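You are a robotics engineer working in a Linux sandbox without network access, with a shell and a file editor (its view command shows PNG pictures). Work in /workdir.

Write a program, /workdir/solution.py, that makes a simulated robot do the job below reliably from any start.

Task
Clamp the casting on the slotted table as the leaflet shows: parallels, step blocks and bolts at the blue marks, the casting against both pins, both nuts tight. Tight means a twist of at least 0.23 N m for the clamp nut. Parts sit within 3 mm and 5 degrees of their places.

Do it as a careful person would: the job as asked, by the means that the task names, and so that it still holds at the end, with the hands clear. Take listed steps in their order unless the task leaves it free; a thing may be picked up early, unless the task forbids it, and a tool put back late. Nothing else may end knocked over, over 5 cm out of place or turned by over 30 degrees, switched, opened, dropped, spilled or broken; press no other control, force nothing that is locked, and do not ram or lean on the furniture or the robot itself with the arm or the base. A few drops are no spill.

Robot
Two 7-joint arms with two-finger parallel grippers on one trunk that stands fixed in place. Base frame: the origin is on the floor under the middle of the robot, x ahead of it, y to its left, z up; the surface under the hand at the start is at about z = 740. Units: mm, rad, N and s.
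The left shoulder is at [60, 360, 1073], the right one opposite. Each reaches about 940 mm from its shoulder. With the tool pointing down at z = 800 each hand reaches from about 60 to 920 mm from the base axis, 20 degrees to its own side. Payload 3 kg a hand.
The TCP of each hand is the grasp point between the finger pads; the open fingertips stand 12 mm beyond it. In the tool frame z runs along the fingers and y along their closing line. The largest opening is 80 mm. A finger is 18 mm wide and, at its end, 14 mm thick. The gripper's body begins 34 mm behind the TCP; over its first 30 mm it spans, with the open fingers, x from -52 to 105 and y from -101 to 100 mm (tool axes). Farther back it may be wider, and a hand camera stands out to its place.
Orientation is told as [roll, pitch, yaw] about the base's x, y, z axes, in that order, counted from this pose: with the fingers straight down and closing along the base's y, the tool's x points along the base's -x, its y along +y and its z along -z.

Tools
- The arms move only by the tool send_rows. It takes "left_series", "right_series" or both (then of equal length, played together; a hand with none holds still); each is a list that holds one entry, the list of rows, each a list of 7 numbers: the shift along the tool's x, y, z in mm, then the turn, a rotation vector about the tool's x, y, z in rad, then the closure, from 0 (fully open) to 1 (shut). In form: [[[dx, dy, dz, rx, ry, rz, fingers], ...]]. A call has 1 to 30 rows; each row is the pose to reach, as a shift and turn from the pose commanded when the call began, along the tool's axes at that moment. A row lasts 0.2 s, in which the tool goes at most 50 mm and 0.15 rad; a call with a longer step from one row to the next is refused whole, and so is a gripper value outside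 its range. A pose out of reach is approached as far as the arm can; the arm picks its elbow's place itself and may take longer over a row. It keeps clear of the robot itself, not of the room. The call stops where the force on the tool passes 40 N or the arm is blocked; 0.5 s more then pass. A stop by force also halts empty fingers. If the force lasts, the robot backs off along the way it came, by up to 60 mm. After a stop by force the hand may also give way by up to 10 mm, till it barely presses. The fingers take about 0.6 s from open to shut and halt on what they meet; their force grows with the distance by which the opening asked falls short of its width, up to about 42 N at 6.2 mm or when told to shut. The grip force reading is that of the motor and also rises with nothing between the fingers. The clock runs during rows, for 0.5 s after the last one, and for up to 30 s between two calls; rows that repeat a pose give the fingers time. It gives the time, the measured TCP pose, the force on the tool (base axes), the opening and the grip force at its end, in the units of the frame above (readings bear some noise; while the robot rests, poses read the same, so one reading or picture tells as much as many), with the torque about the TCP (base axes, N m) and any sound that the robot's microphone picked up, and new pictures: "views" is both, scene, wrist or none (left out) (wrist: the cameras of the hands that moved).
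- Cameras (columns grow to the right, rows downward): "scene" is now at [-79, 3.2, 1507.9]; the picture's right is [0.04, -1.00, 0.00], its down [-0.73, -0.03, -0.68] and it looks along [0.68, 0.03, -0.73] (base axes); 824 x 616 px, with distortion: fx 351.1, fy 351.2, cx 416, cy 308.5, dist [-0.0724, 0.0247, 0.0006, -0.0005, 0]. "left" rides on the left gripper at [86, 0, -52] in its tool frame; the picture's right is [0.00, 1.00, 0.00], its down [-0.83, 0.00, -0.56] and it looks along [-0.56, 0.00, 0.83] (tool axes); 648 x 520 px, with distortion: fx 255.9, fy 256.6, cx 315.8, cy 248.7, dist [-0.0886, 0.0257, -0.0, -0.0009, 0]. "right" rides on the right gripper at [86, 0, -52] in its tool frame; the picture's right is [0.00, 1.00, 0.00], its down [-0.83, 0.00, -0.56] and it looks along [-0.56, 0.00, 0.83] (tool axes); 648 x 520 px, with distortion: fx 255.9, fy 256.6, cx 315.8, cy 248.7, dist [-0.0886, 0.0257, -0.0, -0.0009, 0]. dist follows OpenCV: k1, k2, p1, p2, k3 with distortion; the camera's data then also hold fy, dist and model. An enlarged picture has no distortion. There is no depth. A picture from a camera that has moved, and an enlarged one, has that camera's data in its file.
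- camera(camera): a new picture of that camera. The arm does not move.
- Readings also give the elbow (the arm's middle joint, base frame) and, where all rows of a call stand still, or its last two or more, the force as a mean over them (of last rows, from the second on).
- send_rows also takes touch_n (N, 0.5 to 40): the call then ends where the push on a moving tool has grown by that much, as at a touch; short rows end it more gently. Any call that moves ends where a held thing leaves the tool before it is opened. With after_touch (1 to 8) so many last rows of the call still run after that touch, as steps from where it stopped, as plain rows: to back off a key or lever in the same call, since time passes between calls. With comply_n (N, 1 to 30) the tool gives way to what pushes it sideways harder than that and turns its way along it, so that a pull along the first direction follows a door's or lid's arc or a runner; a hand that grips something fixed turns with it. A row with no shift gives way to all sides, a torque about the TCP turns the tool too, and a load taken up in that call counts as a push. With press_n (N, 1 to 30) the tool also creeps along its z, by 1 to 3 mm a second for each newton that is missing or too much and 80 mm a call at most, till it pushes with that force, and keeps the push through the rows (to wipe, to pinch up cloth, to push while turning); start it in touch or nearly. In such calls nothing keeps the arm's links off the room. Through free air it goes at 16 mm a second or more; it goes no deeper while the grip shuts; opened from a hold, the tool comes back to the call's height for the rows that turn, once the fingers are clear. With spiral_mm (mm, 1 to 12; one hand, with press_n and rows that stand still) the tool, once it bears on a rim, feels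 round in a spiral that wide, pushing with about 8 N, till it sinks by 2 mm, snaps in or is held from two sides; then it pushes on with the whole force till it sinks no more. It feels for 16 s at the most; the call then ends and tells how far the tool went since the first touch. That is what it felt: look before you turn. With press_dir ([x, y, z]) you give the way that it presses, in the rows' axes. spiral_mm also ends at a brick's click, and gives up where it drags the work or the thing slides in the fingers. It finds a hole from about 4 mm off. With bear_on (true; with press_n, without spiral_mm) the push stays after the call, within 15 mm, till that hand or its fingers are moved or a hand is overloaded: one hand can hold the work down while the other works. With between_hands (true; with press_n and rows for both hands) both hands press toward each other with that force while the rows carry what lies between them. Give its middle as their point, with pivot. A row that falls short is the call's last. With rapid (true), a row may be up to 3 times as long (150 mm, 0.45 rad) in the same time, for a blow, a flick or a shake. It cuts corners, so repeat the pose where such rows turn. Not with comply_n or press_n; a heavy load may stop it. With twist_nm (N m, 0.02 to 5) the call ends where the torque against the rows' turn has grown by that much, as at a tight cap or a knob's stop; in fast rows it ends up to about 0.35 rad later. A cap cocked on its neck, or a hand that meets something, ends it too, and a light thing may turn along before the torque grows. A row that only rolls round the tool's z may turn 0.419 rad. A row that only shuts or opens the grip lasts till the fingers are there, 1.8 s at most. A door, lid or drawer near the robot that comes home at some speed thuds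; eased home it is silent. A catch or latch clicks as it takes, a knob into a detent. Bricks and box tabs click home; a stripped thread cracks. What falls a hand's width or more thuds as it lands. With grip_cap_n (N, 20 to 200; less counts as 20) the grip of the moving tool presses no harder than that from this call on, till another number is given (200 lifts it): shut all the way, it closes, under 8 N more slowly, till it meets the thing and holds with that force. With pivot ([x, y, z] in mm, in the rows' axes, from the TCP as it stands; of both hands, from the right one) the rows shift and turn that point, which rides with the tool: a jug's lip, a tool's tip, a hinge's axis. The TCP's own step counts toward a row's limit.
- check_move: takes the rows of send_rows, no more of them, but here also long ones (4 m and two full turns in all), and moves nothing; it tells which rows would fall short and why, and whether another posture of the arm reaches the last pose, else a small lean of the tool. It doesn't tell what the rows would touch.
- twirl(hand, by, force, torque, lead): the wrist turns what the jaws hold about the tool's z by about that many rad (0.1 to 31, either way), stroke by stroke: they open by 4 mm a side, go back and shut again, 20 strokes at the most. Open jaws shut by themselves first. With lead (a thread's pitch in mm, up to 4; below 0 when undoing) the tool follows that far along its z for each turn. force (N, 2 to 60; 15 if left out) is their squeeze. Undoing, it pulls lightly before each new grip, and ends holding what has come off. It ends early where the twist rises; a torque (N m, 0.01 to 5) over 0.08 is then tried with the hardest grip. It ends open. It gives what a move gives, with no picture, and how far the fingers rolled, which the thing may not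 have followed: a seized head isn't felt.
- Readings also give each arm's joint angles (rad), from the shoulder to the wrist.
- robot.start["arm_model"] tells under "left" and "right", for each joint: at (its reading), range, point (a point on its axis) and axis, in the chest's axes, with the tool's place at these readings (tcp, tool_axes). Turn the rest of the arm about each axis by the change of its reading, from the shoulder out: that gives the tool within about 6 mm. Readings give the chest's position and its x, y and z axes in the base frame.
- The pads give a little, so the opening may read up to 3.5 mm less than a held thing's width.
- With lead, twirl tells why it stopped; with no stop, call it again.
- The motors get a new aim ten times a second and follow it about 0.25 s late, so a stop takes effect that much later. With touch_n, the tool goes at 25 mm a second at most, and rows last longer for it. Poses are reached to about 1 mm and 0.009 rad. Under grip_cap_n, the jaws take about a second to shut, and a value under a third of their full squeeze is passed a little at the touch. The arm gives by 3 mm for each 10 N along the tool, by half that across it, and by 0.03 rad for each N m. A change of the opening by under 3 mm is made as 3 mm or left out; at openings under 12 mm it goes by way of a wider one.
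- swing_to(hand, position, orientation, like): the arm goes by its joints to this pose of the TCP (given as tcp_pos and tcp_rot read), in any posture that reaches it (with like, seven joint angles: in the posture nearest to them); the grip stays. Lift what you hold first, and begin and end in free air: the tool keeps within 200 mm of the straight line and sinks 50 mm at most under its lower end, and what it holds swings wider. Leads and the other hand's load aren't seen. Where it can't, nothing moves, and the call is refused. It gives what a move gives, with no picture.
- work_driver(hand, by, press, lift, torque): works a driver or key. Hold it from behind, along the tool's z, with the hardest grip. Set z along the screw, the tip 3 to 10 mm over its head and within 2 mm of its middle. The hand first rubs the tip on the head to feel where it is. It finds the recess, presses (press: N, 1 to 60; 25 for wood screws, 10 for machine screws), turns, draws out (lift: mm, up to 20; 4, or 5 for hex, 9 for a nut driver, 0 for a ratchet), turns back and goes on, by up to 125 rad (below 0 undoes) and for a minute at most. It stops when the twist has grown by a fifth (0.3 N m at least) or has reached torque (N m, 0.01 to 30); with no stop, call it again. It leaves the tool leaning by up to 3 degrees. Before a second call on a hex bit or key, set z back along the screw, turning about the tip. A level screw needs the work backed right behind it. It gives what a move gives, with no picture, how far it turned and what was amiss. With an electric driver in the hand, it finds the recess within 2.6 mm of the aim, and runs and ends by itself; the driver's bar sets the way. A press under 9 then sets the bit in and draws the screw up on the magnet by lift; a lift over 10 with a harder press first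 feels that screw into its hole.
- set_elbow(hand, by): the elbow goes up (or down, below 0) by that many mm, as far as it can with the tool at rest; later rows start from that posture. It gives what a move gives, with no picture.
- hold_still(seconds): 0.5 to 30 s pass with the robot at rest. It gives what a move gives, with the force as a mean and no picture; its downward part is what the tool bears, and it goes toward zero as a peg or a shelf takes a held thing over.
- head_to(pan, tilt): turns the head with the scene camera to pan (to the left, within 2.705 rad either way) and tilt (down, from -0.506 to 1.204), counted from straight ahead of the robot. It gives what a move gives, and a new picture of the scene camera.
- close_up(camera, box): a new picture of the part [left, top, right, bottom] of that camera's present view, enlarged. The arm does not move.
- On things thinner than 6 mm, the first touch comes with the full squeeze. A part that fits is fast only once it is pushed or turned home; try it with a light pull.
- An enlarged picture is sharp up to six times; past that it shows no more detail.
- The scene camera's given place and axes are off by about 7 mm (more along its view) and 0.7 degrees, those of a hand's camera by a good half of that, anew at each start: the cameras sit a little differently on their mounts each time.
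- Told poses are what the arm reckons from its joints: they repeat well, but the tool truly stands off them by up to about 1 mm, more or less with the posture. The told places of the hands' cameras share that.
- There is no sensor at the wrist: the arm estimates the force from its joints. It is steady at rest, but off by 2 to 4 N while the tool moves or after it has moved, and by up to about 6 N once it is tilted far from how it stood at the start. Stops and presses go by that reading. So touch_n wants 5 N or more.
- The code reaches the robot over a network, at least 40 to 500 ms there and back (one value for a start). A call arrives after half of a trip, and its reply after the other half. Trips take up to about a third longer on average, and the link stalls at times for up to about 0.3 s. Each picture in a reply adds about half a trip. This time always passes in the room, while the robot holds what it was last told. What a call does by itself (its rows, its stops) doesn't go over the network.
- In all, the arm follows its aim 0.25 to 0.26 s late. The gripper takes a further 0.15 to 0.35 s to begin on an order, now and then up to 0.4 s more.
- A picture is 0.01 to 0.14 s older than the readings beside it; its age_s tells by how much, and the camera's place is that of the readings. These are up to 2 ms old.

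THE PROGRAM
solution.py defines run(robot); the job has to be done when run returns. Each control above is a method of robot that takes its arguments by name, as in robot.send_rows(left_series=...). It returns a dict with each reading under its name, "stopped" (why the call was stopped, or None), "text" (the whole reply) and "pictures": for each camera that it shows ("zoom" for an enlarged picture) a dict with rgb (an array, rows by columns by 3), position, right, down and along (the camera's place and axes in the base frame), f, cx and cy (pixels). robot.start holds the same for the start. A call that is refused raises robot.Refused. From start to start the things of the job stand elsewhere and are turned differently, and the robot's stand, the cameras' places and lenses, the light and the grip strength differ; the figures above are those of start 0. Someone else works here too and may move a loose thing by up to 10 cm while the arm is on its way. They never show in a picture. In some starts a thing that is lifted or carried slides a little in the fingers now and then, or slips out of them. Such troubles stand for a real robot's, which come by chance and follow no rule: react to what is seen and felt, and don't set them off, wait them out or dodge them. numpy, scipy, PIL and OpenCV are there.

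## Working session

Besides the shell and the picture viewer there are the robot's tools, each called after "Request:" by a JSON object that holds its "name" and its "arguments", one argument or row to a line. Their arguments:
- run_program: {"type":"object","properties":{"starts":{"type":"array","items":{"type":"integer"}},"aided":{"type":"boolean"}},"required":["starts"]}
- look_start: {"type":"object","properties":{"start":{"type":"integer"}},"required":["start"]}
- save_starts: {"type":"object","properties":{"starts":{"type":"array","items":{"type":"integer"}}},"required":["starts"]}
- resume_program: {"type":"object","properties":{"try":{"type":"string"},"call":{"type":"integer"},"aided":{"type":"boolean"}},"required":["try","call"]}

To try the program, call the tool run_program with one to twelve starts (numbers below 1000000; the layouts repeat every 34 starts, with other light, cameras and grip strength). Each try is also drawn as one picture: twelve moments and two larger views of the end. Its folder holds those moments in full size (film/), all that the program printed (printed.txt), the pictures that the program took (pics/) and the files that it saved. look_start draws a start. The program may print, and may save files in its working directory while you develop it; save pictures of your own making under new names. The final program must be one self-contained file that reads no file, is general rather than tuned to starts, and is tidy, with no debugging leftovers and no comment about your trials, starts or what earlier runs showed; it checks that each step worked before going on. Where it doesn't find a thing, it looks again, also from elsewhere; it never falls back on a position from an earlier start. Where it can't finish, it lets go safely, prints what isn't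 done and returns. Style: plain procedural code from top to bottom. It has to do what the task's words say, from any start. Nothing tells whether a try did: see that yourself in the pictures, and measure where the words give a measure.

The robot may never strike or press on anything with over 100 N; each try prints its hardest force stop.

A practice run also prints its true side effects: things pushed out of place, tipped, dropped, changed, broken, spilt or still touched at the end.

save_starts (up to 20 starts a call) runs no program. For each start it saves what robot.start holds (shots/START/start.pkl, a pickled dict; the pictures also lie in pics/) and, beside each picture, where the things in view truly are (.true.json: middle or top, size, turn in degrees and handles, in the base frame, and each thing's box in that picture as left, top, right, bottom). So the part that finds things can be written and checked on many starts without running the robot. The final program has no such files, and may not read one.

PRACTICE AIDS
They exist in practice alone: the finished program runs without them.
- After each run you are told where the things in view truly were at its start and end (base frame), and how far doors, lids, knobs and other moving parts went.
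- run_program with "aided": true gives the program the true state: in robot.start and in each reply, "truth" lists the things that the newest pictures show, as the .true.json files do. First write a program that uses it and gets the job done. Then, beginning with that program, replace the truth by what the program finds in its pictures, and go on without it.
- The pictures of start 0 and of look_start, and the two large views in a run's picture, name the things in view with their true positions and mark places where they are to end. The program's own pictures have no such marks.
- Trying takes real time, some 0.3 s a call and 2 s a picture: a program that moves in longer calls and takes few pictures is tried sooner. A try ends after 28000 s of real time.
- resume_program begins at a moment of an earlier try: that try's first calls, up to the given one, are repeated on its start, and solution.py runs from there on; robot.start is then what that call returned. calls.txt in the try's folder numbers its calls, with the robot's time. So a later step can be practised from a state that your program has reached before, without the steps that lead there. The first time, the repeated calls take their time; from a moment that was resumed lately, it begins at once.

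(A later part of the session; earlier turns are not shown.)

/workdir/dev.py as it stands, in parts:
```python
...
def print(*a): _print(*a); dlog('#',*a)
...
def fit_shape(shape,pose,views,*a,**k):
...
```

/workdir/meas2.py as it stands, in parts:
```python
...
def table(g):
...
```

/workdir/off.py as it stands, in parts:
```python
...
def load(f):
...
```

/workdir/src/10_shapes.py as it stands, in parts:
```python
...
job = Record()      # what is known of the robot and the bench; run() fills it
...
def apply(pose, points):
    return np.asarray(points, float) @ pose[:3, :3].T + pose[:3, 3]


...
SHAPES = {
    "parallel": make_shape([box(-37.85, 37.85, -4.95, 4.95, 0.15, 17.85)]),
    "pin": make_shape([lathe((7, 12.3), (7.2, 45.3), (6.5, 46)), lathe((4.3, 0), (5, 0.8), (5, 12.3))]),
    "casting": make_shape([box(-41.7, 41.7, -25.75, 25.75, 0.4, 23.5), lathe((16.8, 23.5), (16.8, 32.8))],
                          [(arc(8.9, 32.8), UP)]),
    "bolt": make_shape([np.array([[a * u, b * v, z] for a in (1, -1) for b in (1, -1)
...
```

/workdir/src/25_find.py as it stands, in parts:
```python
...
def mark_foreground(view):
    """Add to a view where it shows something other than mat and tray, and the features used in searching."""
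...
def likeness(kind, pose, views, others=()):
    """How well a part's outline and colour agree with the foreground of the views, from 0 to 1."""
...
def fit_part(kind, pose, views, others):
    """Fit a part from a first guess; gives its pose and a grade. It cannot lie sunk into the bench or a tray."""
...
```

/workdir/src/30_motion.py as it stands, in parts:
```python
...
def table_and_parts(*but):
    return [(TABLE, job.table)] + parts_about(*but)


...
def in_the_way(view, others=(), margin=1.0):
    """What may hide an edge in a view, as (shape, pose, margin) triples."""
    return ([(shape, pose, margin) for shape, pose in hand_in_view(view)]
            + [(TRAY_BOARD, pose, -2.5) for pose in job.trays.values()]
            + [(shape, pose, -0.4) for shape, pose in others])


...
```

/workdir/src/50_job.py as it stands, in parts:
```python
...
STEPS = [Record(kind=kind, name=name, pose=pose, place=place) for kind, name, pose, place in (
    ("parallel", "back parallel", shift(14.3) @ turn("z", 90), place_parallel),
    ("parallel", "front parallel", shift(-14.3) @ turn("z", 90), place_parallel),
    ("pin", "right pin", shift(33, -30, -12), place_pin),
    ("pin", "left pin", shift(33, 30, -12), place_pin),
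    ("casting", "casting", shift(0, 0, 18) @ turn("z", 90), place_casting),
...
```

```bash
cd /workdir && cat dev.py build.sh lg.sh ed.py; cat faults.txt
```

```text
# ================= DEV HOOKS =================
import pickle, time, os, json, sys, traceback
np.set_printoptions(precision=1, suppress=True, linewidth=170)
NAMES={'aluminium casting':'casting','clamp nut':'nut','clamp washer':'washer','slotted table':'table','steel parallel':'parallel','step block':'block','stop pin':'pin','strap clamp':'strap','tee bolt':'bolt'}
class D: calls=0; truth=[]; n=0; log=None; t0=time.time(); views=[]
def dlog(*a):
    if D.log is None: D.log=open('dev.txt','w')
    _print(f'[{D.calls} {time.time()-D.t0:.0f}s]',*a,file=D.log,flush=True)
_print=print
def print(*a): _print(*a); dlog('#',*a)
_command=command
def command(name,**kw):
    D.calls+=1
    if D.calls>2200: raise SystemExit('dev call limit')
    r=_command(name,**kw)
    if r.get('truth'): D.truth=r['truth']
    if r.get('stopped') and 'as much as was asked' not in r['stopped']: dlog('STOP',name,r['stopped'][:200])
    for k in r:
        if 'out of reach' in k or 'sound' in k or 'heard' in k or 'fall short' in k: dlog('NOTE',k,str(r[k])[:150])
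    return r
def terr(kind,pose):
    c=apply(pose,SHAPES[kind].centre if kind!='table' else TABLE.centre); o=[t for t in D.truth if NAMES.get(t['name'])==kind]
    if not o: return ''
    m=min(o,key=lambda t:norm(c-t['centre']))
    return f"err {c-m['centre']} tilt {angle_between(pose[:3,2],UP):.1f}/{m['tilt']} dyaw {wrap(bearing(pose[:3,0])-m['yaw'],90):.1f}"
def overlay(v,things,tag):
    im=v.rgb[...,::-1].copy()
    for s,p in things:
        for u in visible_edges(s,p,v,in_the_way(v) if not any(p is q for _,q in v.load) else [])[1]: cv2.circle(im,(int(round(u[0])),int(round(u[1]))),1,(0,0,255) if s is not TABLE else (0,255,255),-1)
    cv2.imwrite(f'v{v.n:03d}_{tag}.jpg',im[::-1,::-1])
_make_view=make_view
def make_view(p,h):
    v=_make_view(p,h); v.rgb=p['rgb']; D.n+=1; v.n=D.n; v.pic=p; v.truth=D.truth; D.views=D.views[-5:]+[v]; return v
def dump(tag,views,**kw):
    pickle.dump(dict(state=state(),views=[dict(pic=dict(v.pic,rgb=cv2.imencode('.png',v.rgb)[1]),hand=v.hand,tool=v.tool,opening=getattr(v,'opening',80),truth=v.truth) for v in views],**kw),open(f'd{views[-1].n:03d}_{tag}.pkl','wb'))
def state():
    s={k:v for k,v in vars(job).items() if k not in('robot','readings','parts','held','grip','bench')}
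    s['bench']=cv2.imencode('.png',job.bench)[1]
    s['parts']=[dict(vars(p),step=p.step.name if p.step else None,held=p is job.held) for p in job.parts]
    return s
def restore(s):
    s=dict(s); parts=s.pop('parts'); vars(job).update(s); job.parts=[]; job.held=None
    for p in parts:
        p=dict(p); h=p.pop('held'); job.parts.append(Record(**dict(p,step=next((t for t in STEPS if t.name==p['step']),None))))
        if h: job.held=job.parts[-1]
_fit=fit_shape
def fit_shape(shape,pose,views,*a,**k):
    r=_fit(shape,pose,views,*a,**k); who=sys._getframe(1).f_code.co_name
    if who=='sits_in_place': D.share=max(r[1],D.share)
    if who=='measure_table': D.share=0
    if who in('pick_up','over_bolt','measure_table'):
        kind=next((k for k in SHAPES if SHAPES[k] is shape),'table'); v=views[-1]
        dlog(' ',who,f'v{v.n}',kind,f'{r[1]:.2f}',terr(kind,r[0]))
        v.drawn=getattr(v,'drawn',[])+[(shape,r[0])]; overlay(v,v.drawn+v.load,'fit')
    return r
def safe(f,*a,**k):
    try: f(*a,**k)
    except Exception: dlog('HOOK',traceback.format_exc())
def wrapf(name,before=None,after=None):
    f=globals()[name]
    def g(*a,**k):
        t=time.time()
        if before: safe(before,*a,**k)
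        r=f(*a,**k)
        if after: safe(after,r,time.time()-t,*a,**k)
        return r
    globals()[name]=g
def a_stock(r,t,views,focus=None):
    ps=[p for p in job.parts if not p.step and in_picture(views[0],project(views[0],centre_of(p)))]
    dlog(f'stock v{views[0].n} {t:.1f}s',' '.join(f'{p.kind}{p.grade:.2f}' for p in ps),('| '+focus.kind+' '+terr(focus.kind,focus.pose)) if focus else '')
    for v in views: overlay(v,furniture()+parts_about(),'stock')
wrapf('take_stock',lambda views,focus=None: dump('stock',views,focus=next((i for i,p in enumerate(job.parts) if p is focus),None)),a_stock)
def a_plan(r,t,part,goals,**k):
    dlog(f'plan {part.kind} {t:.1f}s',r and f"{r.hand} cost {r.cost:.1f} w {r.width:.0f} open {r.opening:.0f} at {r.tool[:3,3]} lean {angle_between((part.pose@r.tool)[:3,2],-UP):.0f}/{angle_between((r.goal@r.tool)[:3,2],-UP):.0f}")
wrapf('plan_move',None,a_plan)
def b_hold(v): D.hold=job.hold; dump('hold',[v])
def a_hold(r,t,v):
    d=job.hold@inv(D.hold); c=SHAPES[job.held.kind].centre
    dlog(f'  hold v{v.n} {t:.1f}s {r:.2f} moved',apply(job.hold,c)-apply(D.hold,c),np.degrees(cv2.Rodrigues(d[:3,:3])[0][:,0]),terr(job.held.kind,v.tool@job.hold)); overlay(v,v.load,'fit')
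wrapf('measure_hold',b_hold,a_hold)
wrapf('find_leaflet',lambda v: dump('leaflet',[v]),lambda r,t,v: (dlog('leaflet',(job.leaflet[:3,3]-job.table[:3,3],bearing(job.leaflet[:3,0]),bearing(job.table[:3,0]))),overlay(v,furniture(),'leaflet')))
wrapf('lower',None,lambda r,t,*a: dlog(f'  lower {r:.1f}'))
def b_step(step): dlog('==== STEP',step.name); D.step=step
def b_sits(part,step,views,slack=0): dump('sits',views,part=next(i for i,p in enumerate(job.parts) if p is part),step=step.name)
def a_sits(r,t,part,step,views,slack=0):
    g=job.table@step.pose; tt=[u for u in D.truth if u['name']=='slotted table']; o=[u for u in D.truth if NAMES.get(u['name'])==part.kind]; tr=''
    if tt and o:
        T=shift(*np.array(tt[0]['centre'])+[0,0,16])@turn('z',bearing(job.table[:3,0])+wrap(tt[0]['yaw']-bearing(job.table[:3,0]),90)); m=min(o,key=lambda u:norm(centre_of(part)-u['centre']))
        tr=f"true {apply(inv(T),m['centre'])-apply(step.pose,SHAPES[part.kind].centre)} {wrap(m['yaw']-tt[0]['yaw'],90):.0f} tilt {m['tilt']}"
    dlog(f'  sits v{views[0].n} {step.name} {r} {D.share:.2f}',apply(inv(job.table),centre_of(part))-apply(step.pose,SHAPES[part.kind].centre),f'{misplacement(part.kind,part.pose,g)[1]:.1f}',tr)
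    for v in views: overlay(v,[(SHAPES[part.kind],part.pose)],f'sits')
wrapf('sits_in_place',b_sits,a_sits)
wrapf('inspect_table',lambda *a: dlog('== inspect'))
wrapf('survey',lambda p,*a: dlog('== survey',p,*a))
wrapf('find_on_table',lambda kind,views: dump('table_'+kind,views,kind=kind),lambda r,t,kind,views: (dlog(f'  on table {kind} {t:.0f}s',r and (f'{r[1]:.2f}',terr(kind,r[0]))),r and [overlay(v,[(SHAPES[kind],r[0])],'table') for v in views]))
def a_roll(r,t,hand,angle,step,**k):
    if k: D.rolled=angle_between(tool_of(hand)[:3,0],D.before[:3,0]); D.tq=job.readings[hand+'_wrist_torque'][2]; D.op=opening_of(hand),job.readings[hand+'_grip_force']
wrapf('roll',lambda hand,*a,**k: setattr(D,'before',tool_of(hand)),a_roll)
def a_stroke(r,t,hand,start,angle,step,twist):
    D.start=start; D.strokes=getattr(D,'strokes',0)+1
    if D.truth and (r or angle<100 or D.strokes%4==0): command('camera',camera=hand); more=near(start[:3,3])
    else: more=[]
    dlog(f'  stroke {angle} twist {twist} {r} rolled {D.rolled:.0f} tq {D.tq} {D.op} off',tool_of(hand)[:3,3]-start[:3,3],*more)
wrapf('stroke',None,a_stroke)
def profile(hand,shut):
    move(hand,D.start@turn('z',-5)); move(hand,D.start)
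    if shut: set_fingers(hand,0)
    out=[]
    for k in range(1,19):
        r=command('send_rows',**rows_for(hand,[D.start@turn('z',2.5*k)]*3)); out.append(r[hand+'_wrist_torque'][2])
    if shut: dlog('  TEXT',r['text'][:700].replace('\n',' | '))
    set_fingers(hand,38); after=job.readings[hand+'_wrist_torque'][2]; move(hand,D.start)
    dlog('  PROFILE',shut,' '.join(f'{t:.2f}' for t in out),'after',after)
def b_check(hand,part,step):
    if part.kind=='nut' and os.path.exists('/workdir/probe') and os.getcwd().split('start')[-1] in open('/workdir/probe').read().split():
        out=[]
        for tw in (0.1,0.15,0.2,0.25):
            for st in (1.5,15):
                move(hand,D.start@turn('z',-5)); move(hand,D.start); r=roll(hand,45 if st<5 else 170,st,twist_nm=tw); out.append(f'{tw}/{st}:{D.rolled:.0f}' if r else f'{tw}/{st}:-')
        dlog('  PROFILE free',*out); move(hand,D.start)
        profile(hand,False); profile(hand,True)
        for tw in (0.3,0.4):
            move(hand,D.start); r=command('twirl',hand=hand,by=1.5,force=60,torque=tw,lead=1.5)
            dlog('  PROFILE twirl',tw,r['text'][:260].replace('\n',' | '),r.get('fingers rolled'),r.get('strokes'))
            set_fingers(hand,38)
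        move(hand,D.start)


wrapf('check_placed',b_check)
wrapf('do_step',b_step)
def near(grip):
    return [f"{NAMES[u['name']]}{apply(inv(job.table),u['centre'])}{wrap(u['yaw']-bearing(job.table[:3,0])+90,360 if 'nut' in u['name'] else 90):.0f}" for u in D.truth if norm((u['centre']-grip)[:2])<15 and 'washer' not in u['name']]
def fault(when):
    """faults.txt: start step-name when  -> the fingers open for a moment"""
    if not os.path.exists('/workdir/faults.txt') or not job.held: return
    for line in open('/workdir/faults.txt').read().splitlines():
        st,name,w=line.split(',')
        if os.getcwd().endswith('start'+st) and name==D.step.name and w==when and line not in D.done:
            D.done.append(line); dlog('!!!! FAULT',line); set_fingers(job.working,opening_of(job.working)+12); set_fingers(job.working,0)
D.done=[]
_enter=enter_slot
def enter_slot(hand,goal,step):
    _enter(hand,goal,step)
    line=f"{os.getcwd().split('start')[-1]},{step.name},short"
    if os.path.exists('/workdir/faults.txt') and line in open('/workdir/faults.txt').read().splitlines() and line not in D.done:
        D.done.append(line); dlog('!!!! FAULT',line); carry(hand,shift(*-7*job.table[:3,0])@held_pose(hand),2.0,14.0)
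wrapf('line_up',lambda *a: fault('line'))
wrapf('hover_over',lambda *a: fault('lift'))
wrapf('measure_hold',lambda *a: fault('hover'))
_follow=follow
def follow(hand,poses,**k):
    if job.held and len(poses)>12 and not k and os.path.exists('/workdir/faults.txt') and sys._getframe(1).f_code.co_name=='travel':
        if _follow(hand,poses[:len(poses)//2]): return True
        fault('carry'); poses=poses[len(poses)//2:]
    return _follow(hand,poses,**k)
_work=work
def work():
    _work()
    if os.path.exists('/workdir/gaps'):
        for y in (30,-30):
            v=look_at(job.working,apply(job.table,[26,y,35]),150,22,[(bearing(job.table[:3,0])-bearing(job.table[:3,3]-job.shoulders[job.working]),90)])[0]; cv2.imwrite(f'gap{y}.png',v.rgb[::-1,::-1,::-1])
            dlog('GAP',pixels_per_mm(v,apply(job.table,[26,y,35])),apply(inv(job.table),v.camera[:3,3]),[(NAMES[u['name']],apply(inv(job.table),u['centre']),u['tilt']) for u in D.truth if NAMES.get(u['name']) in('pin','casting')])
_run=run
def run(robot):
    try: _run(robot)
    except BaseException: dlog(traceback.format_exc()); raise
    finally: dlog('END',job.readings['time'],'cpu',time.process_time(),'MB',__import__('resource').getrusage(0).ru_maxrss//1024)
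#!/bin/bash
cd /workdir; cat src/*.py > solution.py; [ "$1" = final ] || cat dev.py >> solution.py; python3 -c "import solution"
#!/bin/bash
sed 's/^\[\([0-9]*\) [0-9]*s\]/\1/' /workdir/runs/$1/dev.txt | cut -c1-${2:-170} | grep -v measure_table
import re
def sub(f,a,b):
    s=open(f).read(); assert s.count(a)==1,(f,a,s.count(a)); open(f,'w').write(s.replace(a,b))
def func(f,name,new):
    s=open(f).read(); m=re.search(r'^def '+name+r'\(.*?(?=^\n\n|\Z)',s,re.S|re.M); assert m,name
    open(f,'w').write(s[:m.start()]+new.strip('\n')+'\n'+s[m.end():] if new else s[:m.start()]+s[m.end()+2:])
S,V,F,M,P,J=['/workdir/src/'+n+'.py' for n in '10_shapes 20_vision 25_find 30_motion 40_plan 50_job'.split()]
D='/workdir/dev.py'
9,right bolt,short
6,back parallel,carry
6,right pin,hover
6,left bolt,lift
6,left washer,carry
12,front parallel,lift
12,casting,carry
12,right strap,carry
12,right nut,lift
16,left pin,carry
16,left bolt,carry
16,left step block,carry
16,left nut,carry
```

```bash
cd /workdir && ./lg.sh 021_start6 150 | head -150
```

```text
28 leaflet (array([206.,   4., -32.]), np.float64(-7.0), np.float64(-11.969558669072816))
28 == survey [ 694.2 -274.9  742. ] 0
34 stock v11 14.8s washer0.88 parallel0.86 parallel0.80 strap0.79 block0.78 bolt0.77 pin0.76 nut0.69 
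34 == survey [694.2 325.1 742. ] 0
42 stock v13 10.5s washer0.88 nut0.85 strap0.80 block0.79 pin0.71 bolt0.61 casting0.61 
42 ==== STEP back parallel
50 stock v15 0.5s parallel0.83 parallel0.41 strap0.79 pin0.76 | parallel err [-0.3 -1.  -0. ] tilt 0.0/0 dyaw 0.4
51 plan parallel 1.5s right cost 5.8 w 10 open 22 at [ 1.3  0.  16.4] lean 10/10
54   pick_up v17 parallel 0.94 err [-1.  -0.6  0.2] tilt 0.5/0 dyaw 0.6
60 !!!! FAULT 6,back parallel,carry
63 # Mishap: the parallel slipped out.
64 == survey [722.4  20.8 740. ]
70 stock v18 0.5s block0.87 washer0.78 nut0.85 strap0.80 block0.83 pin0.71 bolt0.61 casting0.86 parallel0.80 
70 == inspect
76 stock v20 0.2s block0.80 parallel0.80 
76   on table parallel 2s ('0.54', 'err [  1.2 205.   21.1] tilt 9.4/0 dyaw -18.1')
76 ==== STEP back parallel
84 stock v22 0.4s parallel0.41 | parallel err [  1.1 203.9  20.7] tilt 9.7/0 dyaw -17.9
87 plan parallel 3.4s left cost 6.5 w 10 open 22 at [-0.  0. 18.] lean 10/0
90   pick_up v24 parallel 0.47 err [  0.7 204.9  20.6] tilt 8.2/0 dyaw -18.1
95 # Mishap: the fingers did not close on the parallel.
96 == survey [720.   23.9 740. ]
102 stock v25 1.2s washer0.70 parallel0.76 strap0.79 block0.79 bolt0.77 pin0.76 nut0.81 washer0.78 block0.86 parallel0.81 parallel0.46 
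102 == inspect
108 stock v27 0.2s washer0.70 parallel0.76 strap0.79 block0.79 bolt0.77 pin0.76 nut0.81 parallel0.81 
108 ==== STEP back parallel
116 stock v29 0.5s parallel0.85 | parallel err [ 0.1 -1.  -0. ] tilt 0.0/0 dyaw 0.7
117 plan parallel 2.9s right cost 5.5 w 10 open 22 at [ 1.3  0.  16.4] lean 10/10
120   pick_up v31 parallel 0.94 err [-0.9 -1.   0.1] tilt 0.3/0 dyaw 0.8
126 STOP send_rows stopped in row 9 (right hand): the held thing left the tool; the commanded pose is now the measured one
126 # Mishap: the parallel slipped out.
127 == survey [ 771.3 -213.5  740. ]
133 stock v32 2.3s washer0.87 strap0.85 block0.66 pin0.75 nut0.81 block0.86 casting0.86 parallel0.71 parallel0.79 
133 == inspect
139 stock v34 0.3s block0.80 parallel0.71 
139 ==== STEP back parallel
147 stock v36 0.5s block0.69 parallel0.85 | parallel err [-0.2 -0.9 -0. ] tilt 0.0/0 dyaw -0.1
148 plan parallel 1.5s right cost 5.3 w 10 open 22 at [ 1.3  0.  16.4] lean 10/10
151   pick_up v38 parallel 0.92 err [-0.3 -1.2  0.2] tilt 0.1/0 dyaw 0.0
159   hold v39 0.5s 0.87 moved [ 0.4 -1.1 -0.6] [-0.  -0.5 -0.4] err [1.2 0.4 0.4] tilt 0.6/0 dyaw 0.8
165   lower 0.2
168   sits v40 back parallel True 0.92 [0.2 0.4 0.1] 0.1 true [ 0. -0.  0.] -1 tilt 0
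168 ==== STEP front parallel
177 stock v41 0.5s washer0.87 block0.76 parallel0.78 | parallel err [ 0.1 -0.5 -0. ] tilt 0.0/0 dyaw 0.4
178 plan parallel 1.4s right cost 7.8 w 76 open 80 at [ 0.  0. 15.] lean 0/0
181   pick_up v43 parallel 0.90 err [ 0.8 -0.3  0. ] tilt 0.1/0 dyaw 0.3
189   hold v44 0.8s 0.92 moved [-0.6  0.  -0.9] [ 0.  -1.  -0.1] err [0.3 0.2 0.3] tilt 0.9/0 dyaw 0.4
195   lower 0.4
198   sits v45 front parallel True 0.95 [-0.  -1.2  0.1] 0.2 true [ 0.2 -1.   0. ] 0 tilt 0
198 ==== STEP right pin
207 stock v46 0.8s strap0.69 bolt0.77 pin0.81 | pin err [-0.3 -0.8  0.1] tilt 0.0/0 dyaw -28.6
208 plan pin 1.7s right cost 5.3 w 14 open 26 at [-1.4  0.2 46.4] lean 5/5
211   pick_up v48 pin 0.86 err [-0.4 -0.8  0.1] tilt 0.2/0 dyaw -28.6
219 !!!! FAULT 6,right pin,hover
221   hold v49 0.6s 0.79 moved [ 0.  -0.2 -0. ] [-0.4  0.2  0. ] err [ 0.3 -1.4 25.9] tilt 0.4/0 dyaw -22.7
222 # Mishap: the pin slipped out.
223 == survey [733.2 -11.4 740. ]
229 stock v50 0.5s washer0.73 block0.89 washer0.77 nut0.85 strap0.80 block0.87 casting0.85 
229 == inspect
235   sits v52 front parallel True 0.85 [-0.2 -1.1  0.1] 0.2 true [ 0.2 -1.   0. ] 0 tilt 0
235   sits v52 back parallel True 0.82 [0.1 0.4 0.1] 0.1 true [ 0. -0.  0.] -1 tilt 0
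235 stock v52 0.2s block0.79 
235   on table pin 3s None
235 ==== STEP right pin
243 stock v54 0.7s pin0.78 | pin err [ 0.5 -1.3  0.4] tilt 90.4/90 dyaw -0.5
244 plan pin 1.0s left cost 21.5 w 14 open 26 at [ 0.9  9.6 41.4] lean 50/40
247   pick_up v56 pin 0.78 err [ 1.3 -0.8  0.2] tilt 90.3/90 dyaw -0.6
255 STOP send_rows stopped in row 5 (left hand): the force on the tool passed its limit at 40 N (the readings are from after the stop); the commanded 
255 # Mishap: the left hand was stopped on its way.
260   lower 155.6
262 == survey [728.3  -9.4 740. ]
268 stock v57 1.9s washer0.70 strap0.69 block0.77 bolt0.77 nut0.79 block0.84 pin0.76 
268 == inspect
274   sits v59 front parallel True 0.81 [ 0.1 -1.  -0.1] 0.2 true [ 0.2 -1.   0. ] 0 tilt 0
274   sits v59 back parallel True 0.80 [ 0.2  0.4 -0. ] 0.2 true [ 0. -0.  0.] -1 tilt 0
274 stock v59 0.2s washer0.70 strap0.69 block0.77 bolt0.77 nut0.79 pin0.76 
274   on table pin 2s None
274 ==== STEP right pin
282 stock v61 0.7s nut0.79 pin0.88 | pin err [-0.4 -0.5  0.1] tilt 0.0/0 dyaw -37.5
283 plan pin 2.3s left cost 5.1 w 14 open 26 at [-0.4  0.3 32.9] lean 10/10
286   pick_up v63 pin 0.89 err [-0.3 -1.2  0.3] tilt 0.4/0 dyaw -37.6
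294 # Mishap: the left hand did not get there.
300   lower 163.5
302 == survey [734.4 -13.9 740. ]
308 stock v64 1.6s washer0.71 strap0.69 block0.71 bolt0.77 nut0.60 block0.83 
308 == inspect
314   sits v66 front parallel True 0.75 [-0.2 -1.1 -0.1] 0.1 true [ 0.2 -1.   0. ] 0 tilt 0
314   sits v66 back parallel True 0.75 [-0.   0.3 -0.1] 0.3 true [ 0. -0.  0.] -1 tilt 0
314 stock v66 0.2s washer0.71 strap0.69 block0.71 bolt0.77 nut0.60 
314   on table pin 2s None
314 ==== STEP right pin
322 stock v68 0.3s washer0.77 pin0.82 | pin err [-0.6 -0.5  0.2] tilt 89.9/90 dyaw 0.2
328 stock v70 0.3s washer0.77 pin0.83 | pin err [-0.7 -0.6  0.3] tilt 90.1/90 dyaw 0.1
328 plan pin 0.3s None
328 plan pin 0.3s None
328 plan pin 0.3s None
328 plan pin 0.3s None
329 plan pin 1.3s left cost 4.7 w 14 open 26 at [ 1.5  7.4 29.9] lean 0/0
332   pick_up v72 pin 0.85 err [-0.4 -1.   0.4] tilt 90.2/90 dyaw 0.1
339   hold v73 0.7s 0.82 moved [ 0.2 -1.2  0. ] [-0.   0.5 -0. ] err [ 1.4 -0.9 -0.2] tilt 90.5/90 dyaw -0.4
345   lower 0.2
347 ==== STEP right pin
355 stock v74 0.5s pin0.83 | pin err [-0.7 -0.9  0.3] tilt 90.0/90 dyaw 0.7
355 plan pin 0.4s None
355 plan pin 0.4s None
355 plan pin 0.4s None
355 plan pin 0.4s None
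356 plan pin 1.3s left cost 5.2 w 14 open 26 at [ 0.   7.5 29.9] lean 0/0
359   pick_up v76 pin 0.83 err [-1.4 -0.2  0.3] tilt 90.1/90 dyaw 1.0
367   hold v77 0.5s 0.81 moved [-0.8 -1.1 -0.6] [-0.  -0.6 -0.1] err [ 0.  -1.8  0.3] tilt 90.7/90 dyaw 2.2
373   lower -0.2
375 ==== STEP right pin
383 stock v78 0.6s pin0.82 | pin err [-0.1 -1.5  0.3] tilt 90.0/90 dyaw 0.3
386 plan pin 3.7s right cost 23.9 w 14 open 26 at [-0.  10.6 42.6] lean 50/40
390   pick_up v80 pin 0.85 err [ 1.2 -0.3  0.2] tilt 89.9/90 dyaw 0.2
398 STOP send_rows stopped in row 4 (right hand): the force on the tool passed its limit at 46 N (the readings are from after the stop); the commanded
398 # Mishap: the right hand was stopped on its way.
404   lower 157.6
406 == survey [738.4 -20.9 740. ]
412 stock v81 0.4s washer0.77 block0.89 washer0.75 nut0.85 strap0.80 block0.83 pin0.77 casting0.85 
412 == inspect
418   sits v83 front parallel True 0.90 [-0.1 -1.   0.1] 0.1 true [ 0.2 -1.   0. ] 0 tilt 0
418   sits v83 back parallel True 0.83 [0.2 0.3 0.1] 0.1 true [ 0. -0.  0.] -1 tilt 0
418 stock v83 0.3s block0.79 
418   on table pin 3s None
418 ==== STEP right pin
426 stock v85 0.4s washer0.77 nut0.60 pin0.89 | pin err [ 0.1 -0.8  0.1] tilt 0.0/0 dyaw 38.8
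427 plan pin 1.5s right cost 4.8 w 14 open 26 at [-0.2 -0.1 32.9] lean 5/5
430   pick_up v87 pin 0.87 err [-0.1 -0.7  0.1] tilt 0.1/0 dyaw 38.7
438 # Mishap: the right hand did not get there.
442 STOP send_rows stopped in row 8 (right hand): the held thing left the tool; the commanded pose is now the measured one
442 # Mishap: the pin slipped out.
443 == survey [559.8 129.9 740. ]
451 stock v88 2.6s washer0.68 bolt0.77 nut0.71 washer0.52 nut0.73 strap0.82 block0.85 bolt0.76 casting0.85 pin0.64 
451 == inspect
457   sits v90 front parallel True 0.83 [ 0.  -1.  -0.1] 0.2 true [ 0.2 -1.   0. ] 0 tilt 0
457   sits v90 back parallel True 0.81 [ 0.2  0.3 -0. ] 0.4 true [1.  0.2 0. ] -1 tilt 0
457 stock v90 0.2s washer0.68 strap0.69 block0.89 bolt0.77 nut0.71 
457   on table pin 3s None
457   on table washer 2s None
457 ==== STEP right pin
465 stock v92 1.1s washer0.52 nut0.73 pin0.75 | pin err [-0.  -1.1  0.4] tilt 90.4/90 dyaw -0.4
466 plan pin 1.2s left cost 29.4 w 14 open 26 at [-0.9 11.6 41.6] lean 45/45
470   pick_up v94 pin 0.66 err [ 0.7 -0.   0.4] tilt 90.4/90 dyaw -1.3
478 # Mishap: the left hand did not get there.
480 NOTE left hand would fall short row 1 (row 1: joint 6 at its end (1 is at the shoulder); short by 103.0 mm and 0.0 rad; another posture of the arm
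481 NOTE left hand would fall short row 1 (row 1: joint 6 at its end (1 is at the shoulder); short by 56.0 mm and 0.0 rad; another posture of the arm 
485 NOTE left hand out of reach, approached as far as the arm can row 21 (row 21: joint 6 at its end (1 is at the shoulder); short by 4.0 mm and 0.0 r
486 NOTE left hand out of reach, approached as far as the arm can row 1 (row 1: joint 6 at its end (1 is at the shoulder); short by 18.0 mm and 0.0 ra
487   lower 162.4
```

```bash
cd /workdir && ./lg.sh 021_start6 150 | sed -n '150,260p'; cat show.py; cat t19.py; ls runs/021_start6 | tr '\n' ' ' | cut -c1-1500
```

```text
487   lower 162.4
489 == survey [726.   -6.1 740. ]
495 stock v95 5.6s washer0.71 strap0.69 bolt0.77 nut0.42 block0.84 pin0.74 block0.67 
495 == inspect
501   sits v97 front parallel True 0.78 [ 0.1 -0.9 -0.1] 0.2 true [ 0.2 -1.   0. ] 0 tilt 0
501   sits v97 back parallel True 0.78 [ 0.2  0.4 -0.1] 0.3 true [1.  0.2 0. ] -1 tilt 0
501 stock v97 0.2s washer0.71 strap0.69 bolt0.77 nut0.42 pin0.74 block0.67 
501   on table pin 2s None
501   on table washer 2s None
501   on table nut 6s None
501 ==== STEP right pin
509 stock v99 0.5s nut0.81 pin0.80 | pin err [-0.7 -0.8  0.3] tilt 90.1/90 dyaw -0.1
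509 plan pin 0.4s None
509 plan pin 0.4s None
509 plan pin 0.4s None
509 plan pin 0.4s None
510 plan pin 1.5s left cost 5.1 w 14 open 26 at [ 3.4  6.7 29.9] lean 0/0
513   pick_up v101 pin 0.87 err [-0.9 -1.4  0.3] tilt 90.2/90 dyaw -0.3
521   hold v102 0.6s 0.82 moved [-0.1 -0.9 -0.4] [ 0.  -0.  -0.2] err [ 1.1 -1.2  0. ] tilt 89.7/89 dyaw -2.5
526   lower 0.1
528 ==== STEP right pin
536 stock v103 0.4s pin0.83 | pin err [-1.  -1.8  0.3] tilt 89.9/90 dyaw 0.0
536 plan pin 0.4s None
536 plan pin 0.3s None
536 plan pin 0.4s None
536 plan pin 0.4s None
539 plan pin 3.5s right cost 5.4 w 14 open 26 at [ 2.3  7.1 29.9] lean 0/0
542   pick_up v105 pin 0.83 err [-1.  -1.7  0.2] tilt 89.7/90 dyaw 0.3
549   hold v106 0.6s 0.84 moved [-0. -1. -0.] [-0.   0.7 -0.1] err [ 0.8 -1.2  0.2] tilt 90.7/90 dyaw 1.6
553   lower 0.0
555 ==== STEP right pin
563 stock v107 0.4s pin0.84 | pin err [ 0.6 -1.8  0.3] tilt 90.0/90 dyaw 0.4
566 plan pin 3.3s left cost 29.7 w 14 open 26 at [-0.  11.9 43.8] lean 40/50
569   pick_up v109 pin 0.80 err [ 0.9 -1.4  0.2] tilt 90.0/90 dyaw 0.2
577 STOP send_rows stopped in row 4 (left hand): the force on the tool passed its limit at 41 N (the readings are from after the stop); the commanded 
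577 # Mishap: the left hand was stopped on its way.
579 NOTE left hand would fall short row 2 (row 2: joint 6 at its end (1 is at the shoulder); short by 83.0 mm and 0.209 rad; another posture of the ar
580 NOTE left hand would fall short row 2 (row 2: joint 6 at its end (1 is at the shoulder); short by 103.0 mm and 0.262 rad; another posture of the a
581 NOTE left hand would fall short row 1 (row 1: joint 6 at its end (1 is at the shoulder); short by 119.0 mm and 0.017 rad; another posture of the a
582 NOTE left hand would fall short row 1, 2 (row 1: joint 6 at its end (1 is at the shoulder); short by 25.0 mm and 0.052 rad; another posture of the
583 NOTE left hand would fall short row 1 (row 1: joint 6 at its end (1 is at the shoulder); short by 45.0 mm and 0.0 rad; another posture of the arm 
587   lower 158.4
589 == survey [725.8  -8.7 740. ]
595 stock v110 2.4s washer0.72 strap0.69 bolt0.77 nut0.44 block0.81 pin0.76 block0.67 
595 == inspect
601   sits v112 front parallel True 0.78 [ 0.  -0.9 -0.1] 0.3 true [ 0.2 -1.   0. ] 0 tilt 0
601   sits v112 back parallel True 0.79 [ 0.1  0.4 -0.1] 0.1 true [1.  0.2 0. ] -1 tilt 0
601 stock v112 0.2s washer0.72 strap0.69 bolt0.77 nut0.44 pin0.76 block0.67 
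601   on table pin 2s None
601   on table washer 2s None
601   on table nut 5s None
601 ==== STEP right pin
609 stock v114 1.2s nut0.73 pin0.86 | pin err [-0.3 -1.   0.1] tilt 0.0/0 dyaw 34.8
610 plan pin 1.7s left cost 5.2 w 14 open 26 at [-0.3  0.4 32.9] lean 10/10
613   pick_up v116 pin 0.87 err [-0.2 -2.   0.4] tilt 0.5/0 dyaw 34.9
621 # Mishap: the left hand did not get there.
627   lower 163.8
629 == survey [734.6 -14.3 740. ]
635 stock v117 2.1s washer0.72 strap0.69 bolt0.77 nut0.56 block0.86 pin0.65 block0.67 
635 == inspect
641   sits v119 front parallel True 0.71 [-0.3 -1.  -0.1] 0.2 true [ 0.2 -1.   0. ] 0 tilt 0
641   sits v119 back parallel True 0.74 [-0.2  0.5 -0.1] 0.3 true [1.  0.2 0. ] -1 tilt 0
641 stock v119 0.2s washer0.72 strap0.69 bolt0.77 nut0.56 pin0.65 block0.67 
641   on table pin 2s None
641   on table washer 2s None
641 ==== STEP right pin
649 stock v121 0.5s washer0.72 nut0.56 pin0.85 | pin err [ 0.3 -1.   0.3] tilt 90.0/90 dyaw 0.3
649 plan pin 0.3s None
650 plan pin 0.9s right cost 28.8 w 14 open 26 at [-0.  11.1 21.9] lean 35/55
653   pick_up v123 pin 0.83 err [ 1.1  0.  -0.1] tilt 89.8/90 dyaw 0.3
661   hold v124 0.5s 0.83 moved [-1.6 -0.9  3.1] [-0.   0.2 -0. ] err [ 1.6 -0.1 -0.8] tilt 0.2/1 dyaw -22.9
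665   lower -0.6
667 ==== STEP right pin
675 stock v125 0.3s pin0.91 | pin err [-0.1 -1.5  0.1] tilt 0.0/0 dyaw 42.9
678 plan pin 3.7s left cost 5.1 w 14 open 26 at [-0.4  0.3 32.9] lean 10/10
681   pick_up v127 pin 0.86 err [-0.3 -2.   0.2] tilt 0.5/0 dyaw 43.0
689 # Mishap: the left hand did not get there.
695   lower 162.3
697 == survey [739.1 -11.8 740. ]
703 stock v128 1.7s washer0.72 strap0.69 bolt0.77 nut0.67 block0.87 pin0.66 block0.68 
703 == inspect
709   sits v130 front parallel True 0.78 [-0.1 -1.  -0.1] 0.1 true [ 0.2 -1.   0. ] 0 tilt 0
709   sits v130 back parallel True 0.78 [ 0.1  0.4 -0.1] 0.3 true [1.  0.2 0. ] -1 tilt 0
709 stock v130 0.2s washer0.72 strap0.69 bolt0.77 nut0.67 pin0.66 block0.68 
709   on table pin 2s None
709   on table washer 1s None
709 ==== STEP right pin
717 stock v132 0.3s nut0.67 pin0.84 | pin err [-0.1 -0.6  0.2] tilt 89.6/90 dyaw 0.3
718 plan pin 0.7s right cost 24.7 w 14 open 26 at [-1.  11.4 39.6] lean 40/50
721   pick_up v134 pin 0.85 err [-0.9 -0.1  0.2] tilt 89.6/90 dyaw 0.3
729 STOP send_rows stopped in row 6 (right hand): the held thing left the tool; the commanded pose is now the measured one
729 # Mishap: the pin slipped out.
730 == survey [740.7 -22.9 740. ]
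736 stock v135 0.7s washer0.79 washer0.52 nut0.73 strap0.82 block0.85 casting0.85 block0.51 
736 == inspect
742   sits v137 front parallel True 0.87 [-0.1 -0.9  0.1] 0.1 true [ 0.2 -1.   0. ] 0 tilt 0
742   sits v137 back parallel True 0.67 [0.1 0.5 0.1] 0.1 true [1.  0.2 0. ] 0 tilt 0
742 stock v137 0.2s block0.78 
742   on table pin 2s None
742   on table block 9s None
742   on table washer 2s None
742 ==== STEP right pin
744 == survey [ 694.3 -274.8  742. ] 0
750 stock v139 1.7s washer0.88 strap0.82 bolt0.78 nut0.70 block0.77 
750 == survey [609.3  25.2 742. ] 0
756 stock v141 1.4s washer0.75 nut0.55 washer0.79 nut0.89 strap0.70 block0.81 bolt0.76 block0.85 
756 == survey [694.3 325.2 742. ] 0
764 stock v143 0.6s washer0.88 nut0.87 strap0.81 block0.79 bolt0.61 casting0.59 
764 == inspect
770   sits v145 front parallel True 0.75 [-0.4 -0.9 -0.1] 0.2 true [ 0.2 -1.   0. ] 0 tilt 0
770   sits v145 back parallel True 0.65 [-0.1  0.5 -0. ] 0.2 true [1.  0.2 0. ] 0 tilt 0
import sys,glob,cv2,numpy as np
run=sys.argv[1]; cols=int(sys.argv[2]); sc=float(sys.argv[3]); ims=[]
for n in sys.argv[4:]:
    f=sorted(glob.glob(f'/workdir/runs/{run}/v{int(n):03d}_*.jpg'))[0]; im=cv2.resize(cv2.imread(f),(int(648*sc),int(520*sc)),interpolation=cv2.INTER_AREA)
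    cv2.putText(im,n,(4,16),0,.6,(255,255,255),2); ims.append(im)
while len(ims)%cols: ims.append(ims[0]*0)
cv2.imwrite('/workdir/m.png',np.vstack([np.hstack(ims[i:i+cols]) for i in range(0,len(ims),cols)]))
from off import *
ims=[]
for f in sys.argv[1:]:
    d,V=load(f); kind=d['kind']; t0=time.time()
    for v in V: mark_foreground(v)
    r=find_on_table(kind,V)
    tr=[t for t in V[-1].truth if NAMES.get(t['name'])==kind]
    print(f,kind,r and (round(r[1],2),apply(r[0],SHAPES[kind].centre)),[(t['centre'],t['tilt']) for t in tr],round(time.time()-t0,1))
    ims+=[draw(v,[(SHAPES[kind],r[0])] if r else []) for v in V]
sheet(ims,2 if len(ims)<=4 else 4,1 if len(ims)<=4 else .6)
calls.txt d010_leaflet.pkl d012_stock.pkl d014_stock.pkl d016_stock.pkl d019_stock.pkl d021_stock.pkl d021_table_parallel.pkl d023_stock.pkl d026_stock.pkl d028_stock.pkl d030_stock.pkl d033_stock.pkl d035_stock.pkl d037_stock.pkl d039_hold.pkl d040_sits.pkl d042_stock.pkl d044_hold.pkl d045_sits.pkl d047_stock.pkl d049_hold.pkl d051_stock.pkl d053_sits.pkl d053_stock.pkl d053_table_pin.pkl d055_stock.pkl d058_stock.pkl d060_sits.pkl d060_stock.pkl d060_table_pin.pkl d062_stock.pkl d065_stock.pkl d067_sits.pkl d067_stock.pkl d067_table_pin.pkl d069_stock.pkl d071_stock.pkl d073_hold.pkl d075_stock.pkl d077_hold.pkl d079_stock.pkl d082_stock.pkl d084_sits.pkl d084_stock.pkl d084_table_pin.pkl d086_stock.pkl d089_stock.pkl d091_sits.pkl d091_stock.pkl d091_table_pin.pkl d091_table_washer.pkl d093_stock.pkl d096_stock.pkl d098_sits.pkl d098_stock.pkl d098_table_nut.pkl d098_table_pin.pkl d098_table_washer.pkl d100_stock.pkl d102_hold.pkl d104_stock.pkl d106_hold.pkl d108_stock.pkl d111_stock.pkl d113_sits.pkl d113_stock.pkl d113_table_nut.pkl d113_table_pin.pkl d113_table_washer.pkl d115_stock.pkl d118_stock.pkl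 d120_sits.pkl d120_stock.pkl d120_table_pin.pkl d120_table_washer.pkl d122_stock.pkl d124_hold.pkl d126_stock.pkl d129_stock.pkl d131_sits.pkl d131_stock.pkl d131_table_pin.pkl d131_table_washer.pkl d133_stock.pkl d136_stock.pkl d138_sits.pkl d138_stock.pkl d138_table_block.pkl d138_table_pin.pkl d138_table_washer.pkl d140_stock.pkl d142_stock.pkl d144_stock.pkl d146_sit
```

```bash
cd /workdir && python3 show.py 021_start6 2 0.9 49 52 53 59
```

```text
(no output)
```

View /workdir/m.png

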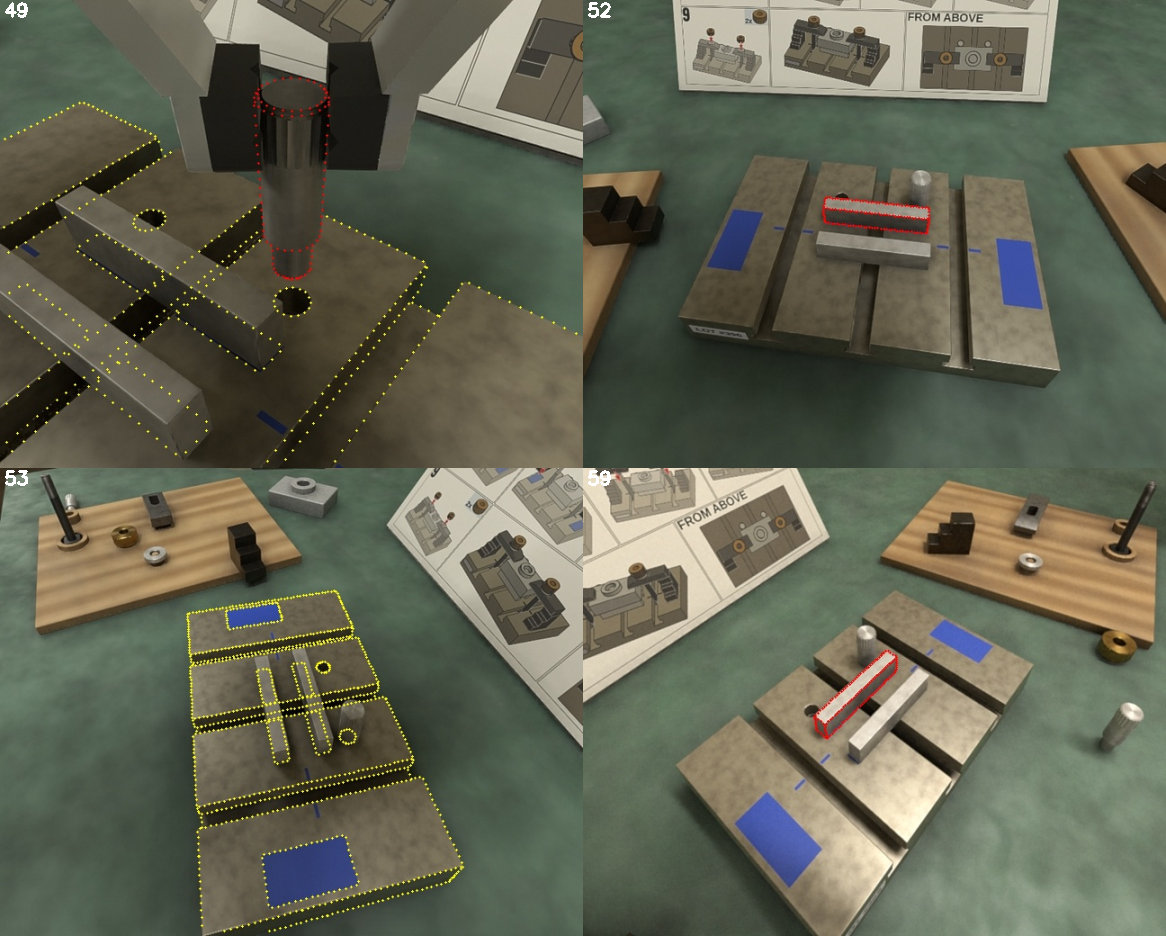

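```bash
cd /workdir && cat off.py; python3 - <<'E'
from off import *
d,V=load('runs/021_start6/d053_table_pin.pkl')
for t in V[-1].truth:
    if 'pin' in t['name']: print(t, apply(inv(job.table),t['centre']))
for v in V: mark_foreground(v)
known=table_and_parts()
for s in STEPS[2:4]:
    p,g=fit_part('pin',job.table@s.pose,V,known); print(s.name,g,apply(inv(job.table),p[:3,3]))
    p,g=fit_shape(SHAPES['pin'],job.table@s.pose,V,(3,2.5,2,1.5,1),others=lambda v:in_the_way(v,known)); print(g, likeness('pin',p,V,known))
E
```

```text
import os; os.environ['OMP_NUM_THREADS']='1'
import glob,pickle,sys,time
exec(''.join(open(f).read() for f in sorted(glob.glob('/workdir/src/*.py'))))
np.set_printoptions(precision=2,suppress=True,linewidth=170)
NAMES={'aluminium casting':'casting','clamp nut':'nut','clamp washer':'washer','slotted table':'table','steel parallel':'parallel','step block':'block','stop pin':'pin','strap clamp':'strap','tee bolt':'bolt'}
def load(f):
    d=pickle.load(open(f,'rb')); s=dict(d['state']); parts=s.pop('parts'); vars(job).update(s); job.wood_colour=s.get('wood_colour',{}); job.parts=[]; job.held=None
    for p in parts:
        p=dict(p); h=p.pop('held'); job.parts.append(Record(**dict(p,step=next((t for t in STEPS if t.name==p['step']),None))))
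        if h: job.held=job.parts[-1]
    if isinstance(job.bench,np.ndarray): job.bench=cv2.imdecode(job.bench,0)
    else:
        b=np.zeros(MAP_SIZE,np.uint8); cv2.fillConvexPoly(b,cv2.convexHull(np.int32(job.bench.corners[:,1::-1]-MAP_CORNER[::-1])),1); job.bench=b
    V=[]
    for e in d['views']:
        pic=dict(e['pic'],rgb=cv2.imdecode(e['pic']['rgb'],1)); v=make_view(pic,e['hand']); v.tool=e['tool']; v.opening=e['opening']; v.truth=e['truth']; v.rgb=pic['rgb']; V.append(v)
    return d,V
def truth_of(v,kind,c):
    o=[t for t in v.truth if NAMES.get(t['name'])==kind]
    return min(o,key=lambda t:norm(c-t['centre'])) if o else None
def draw(v,things,fg=False):
    im=v.rgb[...,::-1].copy()
    if fg: im=np.uint8(im*.6); im[...,0]=np.maximum(im[...,0],v.foreground*255); im[~v.known]//=3
    for s,p in things:
        for u in visible_edges(s,p,v)[1]: im[int(round(u[1])),int(round(u[0]))]=(0,0,255)
    return im[::-1,::-1]
def sheet(ims,cols,sc=1):
    ims=[cv2.resize(i,None,fx=sc,fy=sc,interpolation=cv2.INTER_AREA) for i in ims]
    while len(ims)%cols: ims.append(ims[0]*0)
    cv2.imwrite('/workdir/m.png',np.vstack([np.hstack(ims[i:i+cols]) for i in range(0,len(ims),cols)]))
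{'name': 'stop pin', 'centre': [573.0, 460.0, 747.0], 'size': [14.0, 14.0, 46.0], 'yaw': 90.0, 'tilt': 90, 'foot_top_z': [740.0, 754.0]} [-223.03  397.37  -25.01]
{'name': 'stop pin', 'centre': [735.0, -10.0, 783.0], 'size': [14.0, 14.0, 46.0], 'yaw': 56.0, 'tilt': 0, 'foot_top_z': [760.0, 806.0]} [ 32.47 -29.09  11.  ]
right pin 0.6932680452836818 [ 33.03 -30.05 -11.39]
0.8156094650396257 0.85
left pin 0.22873708045168234 [ 33.69  33.27 -11.94]
0.2691024475902145 0.85
```

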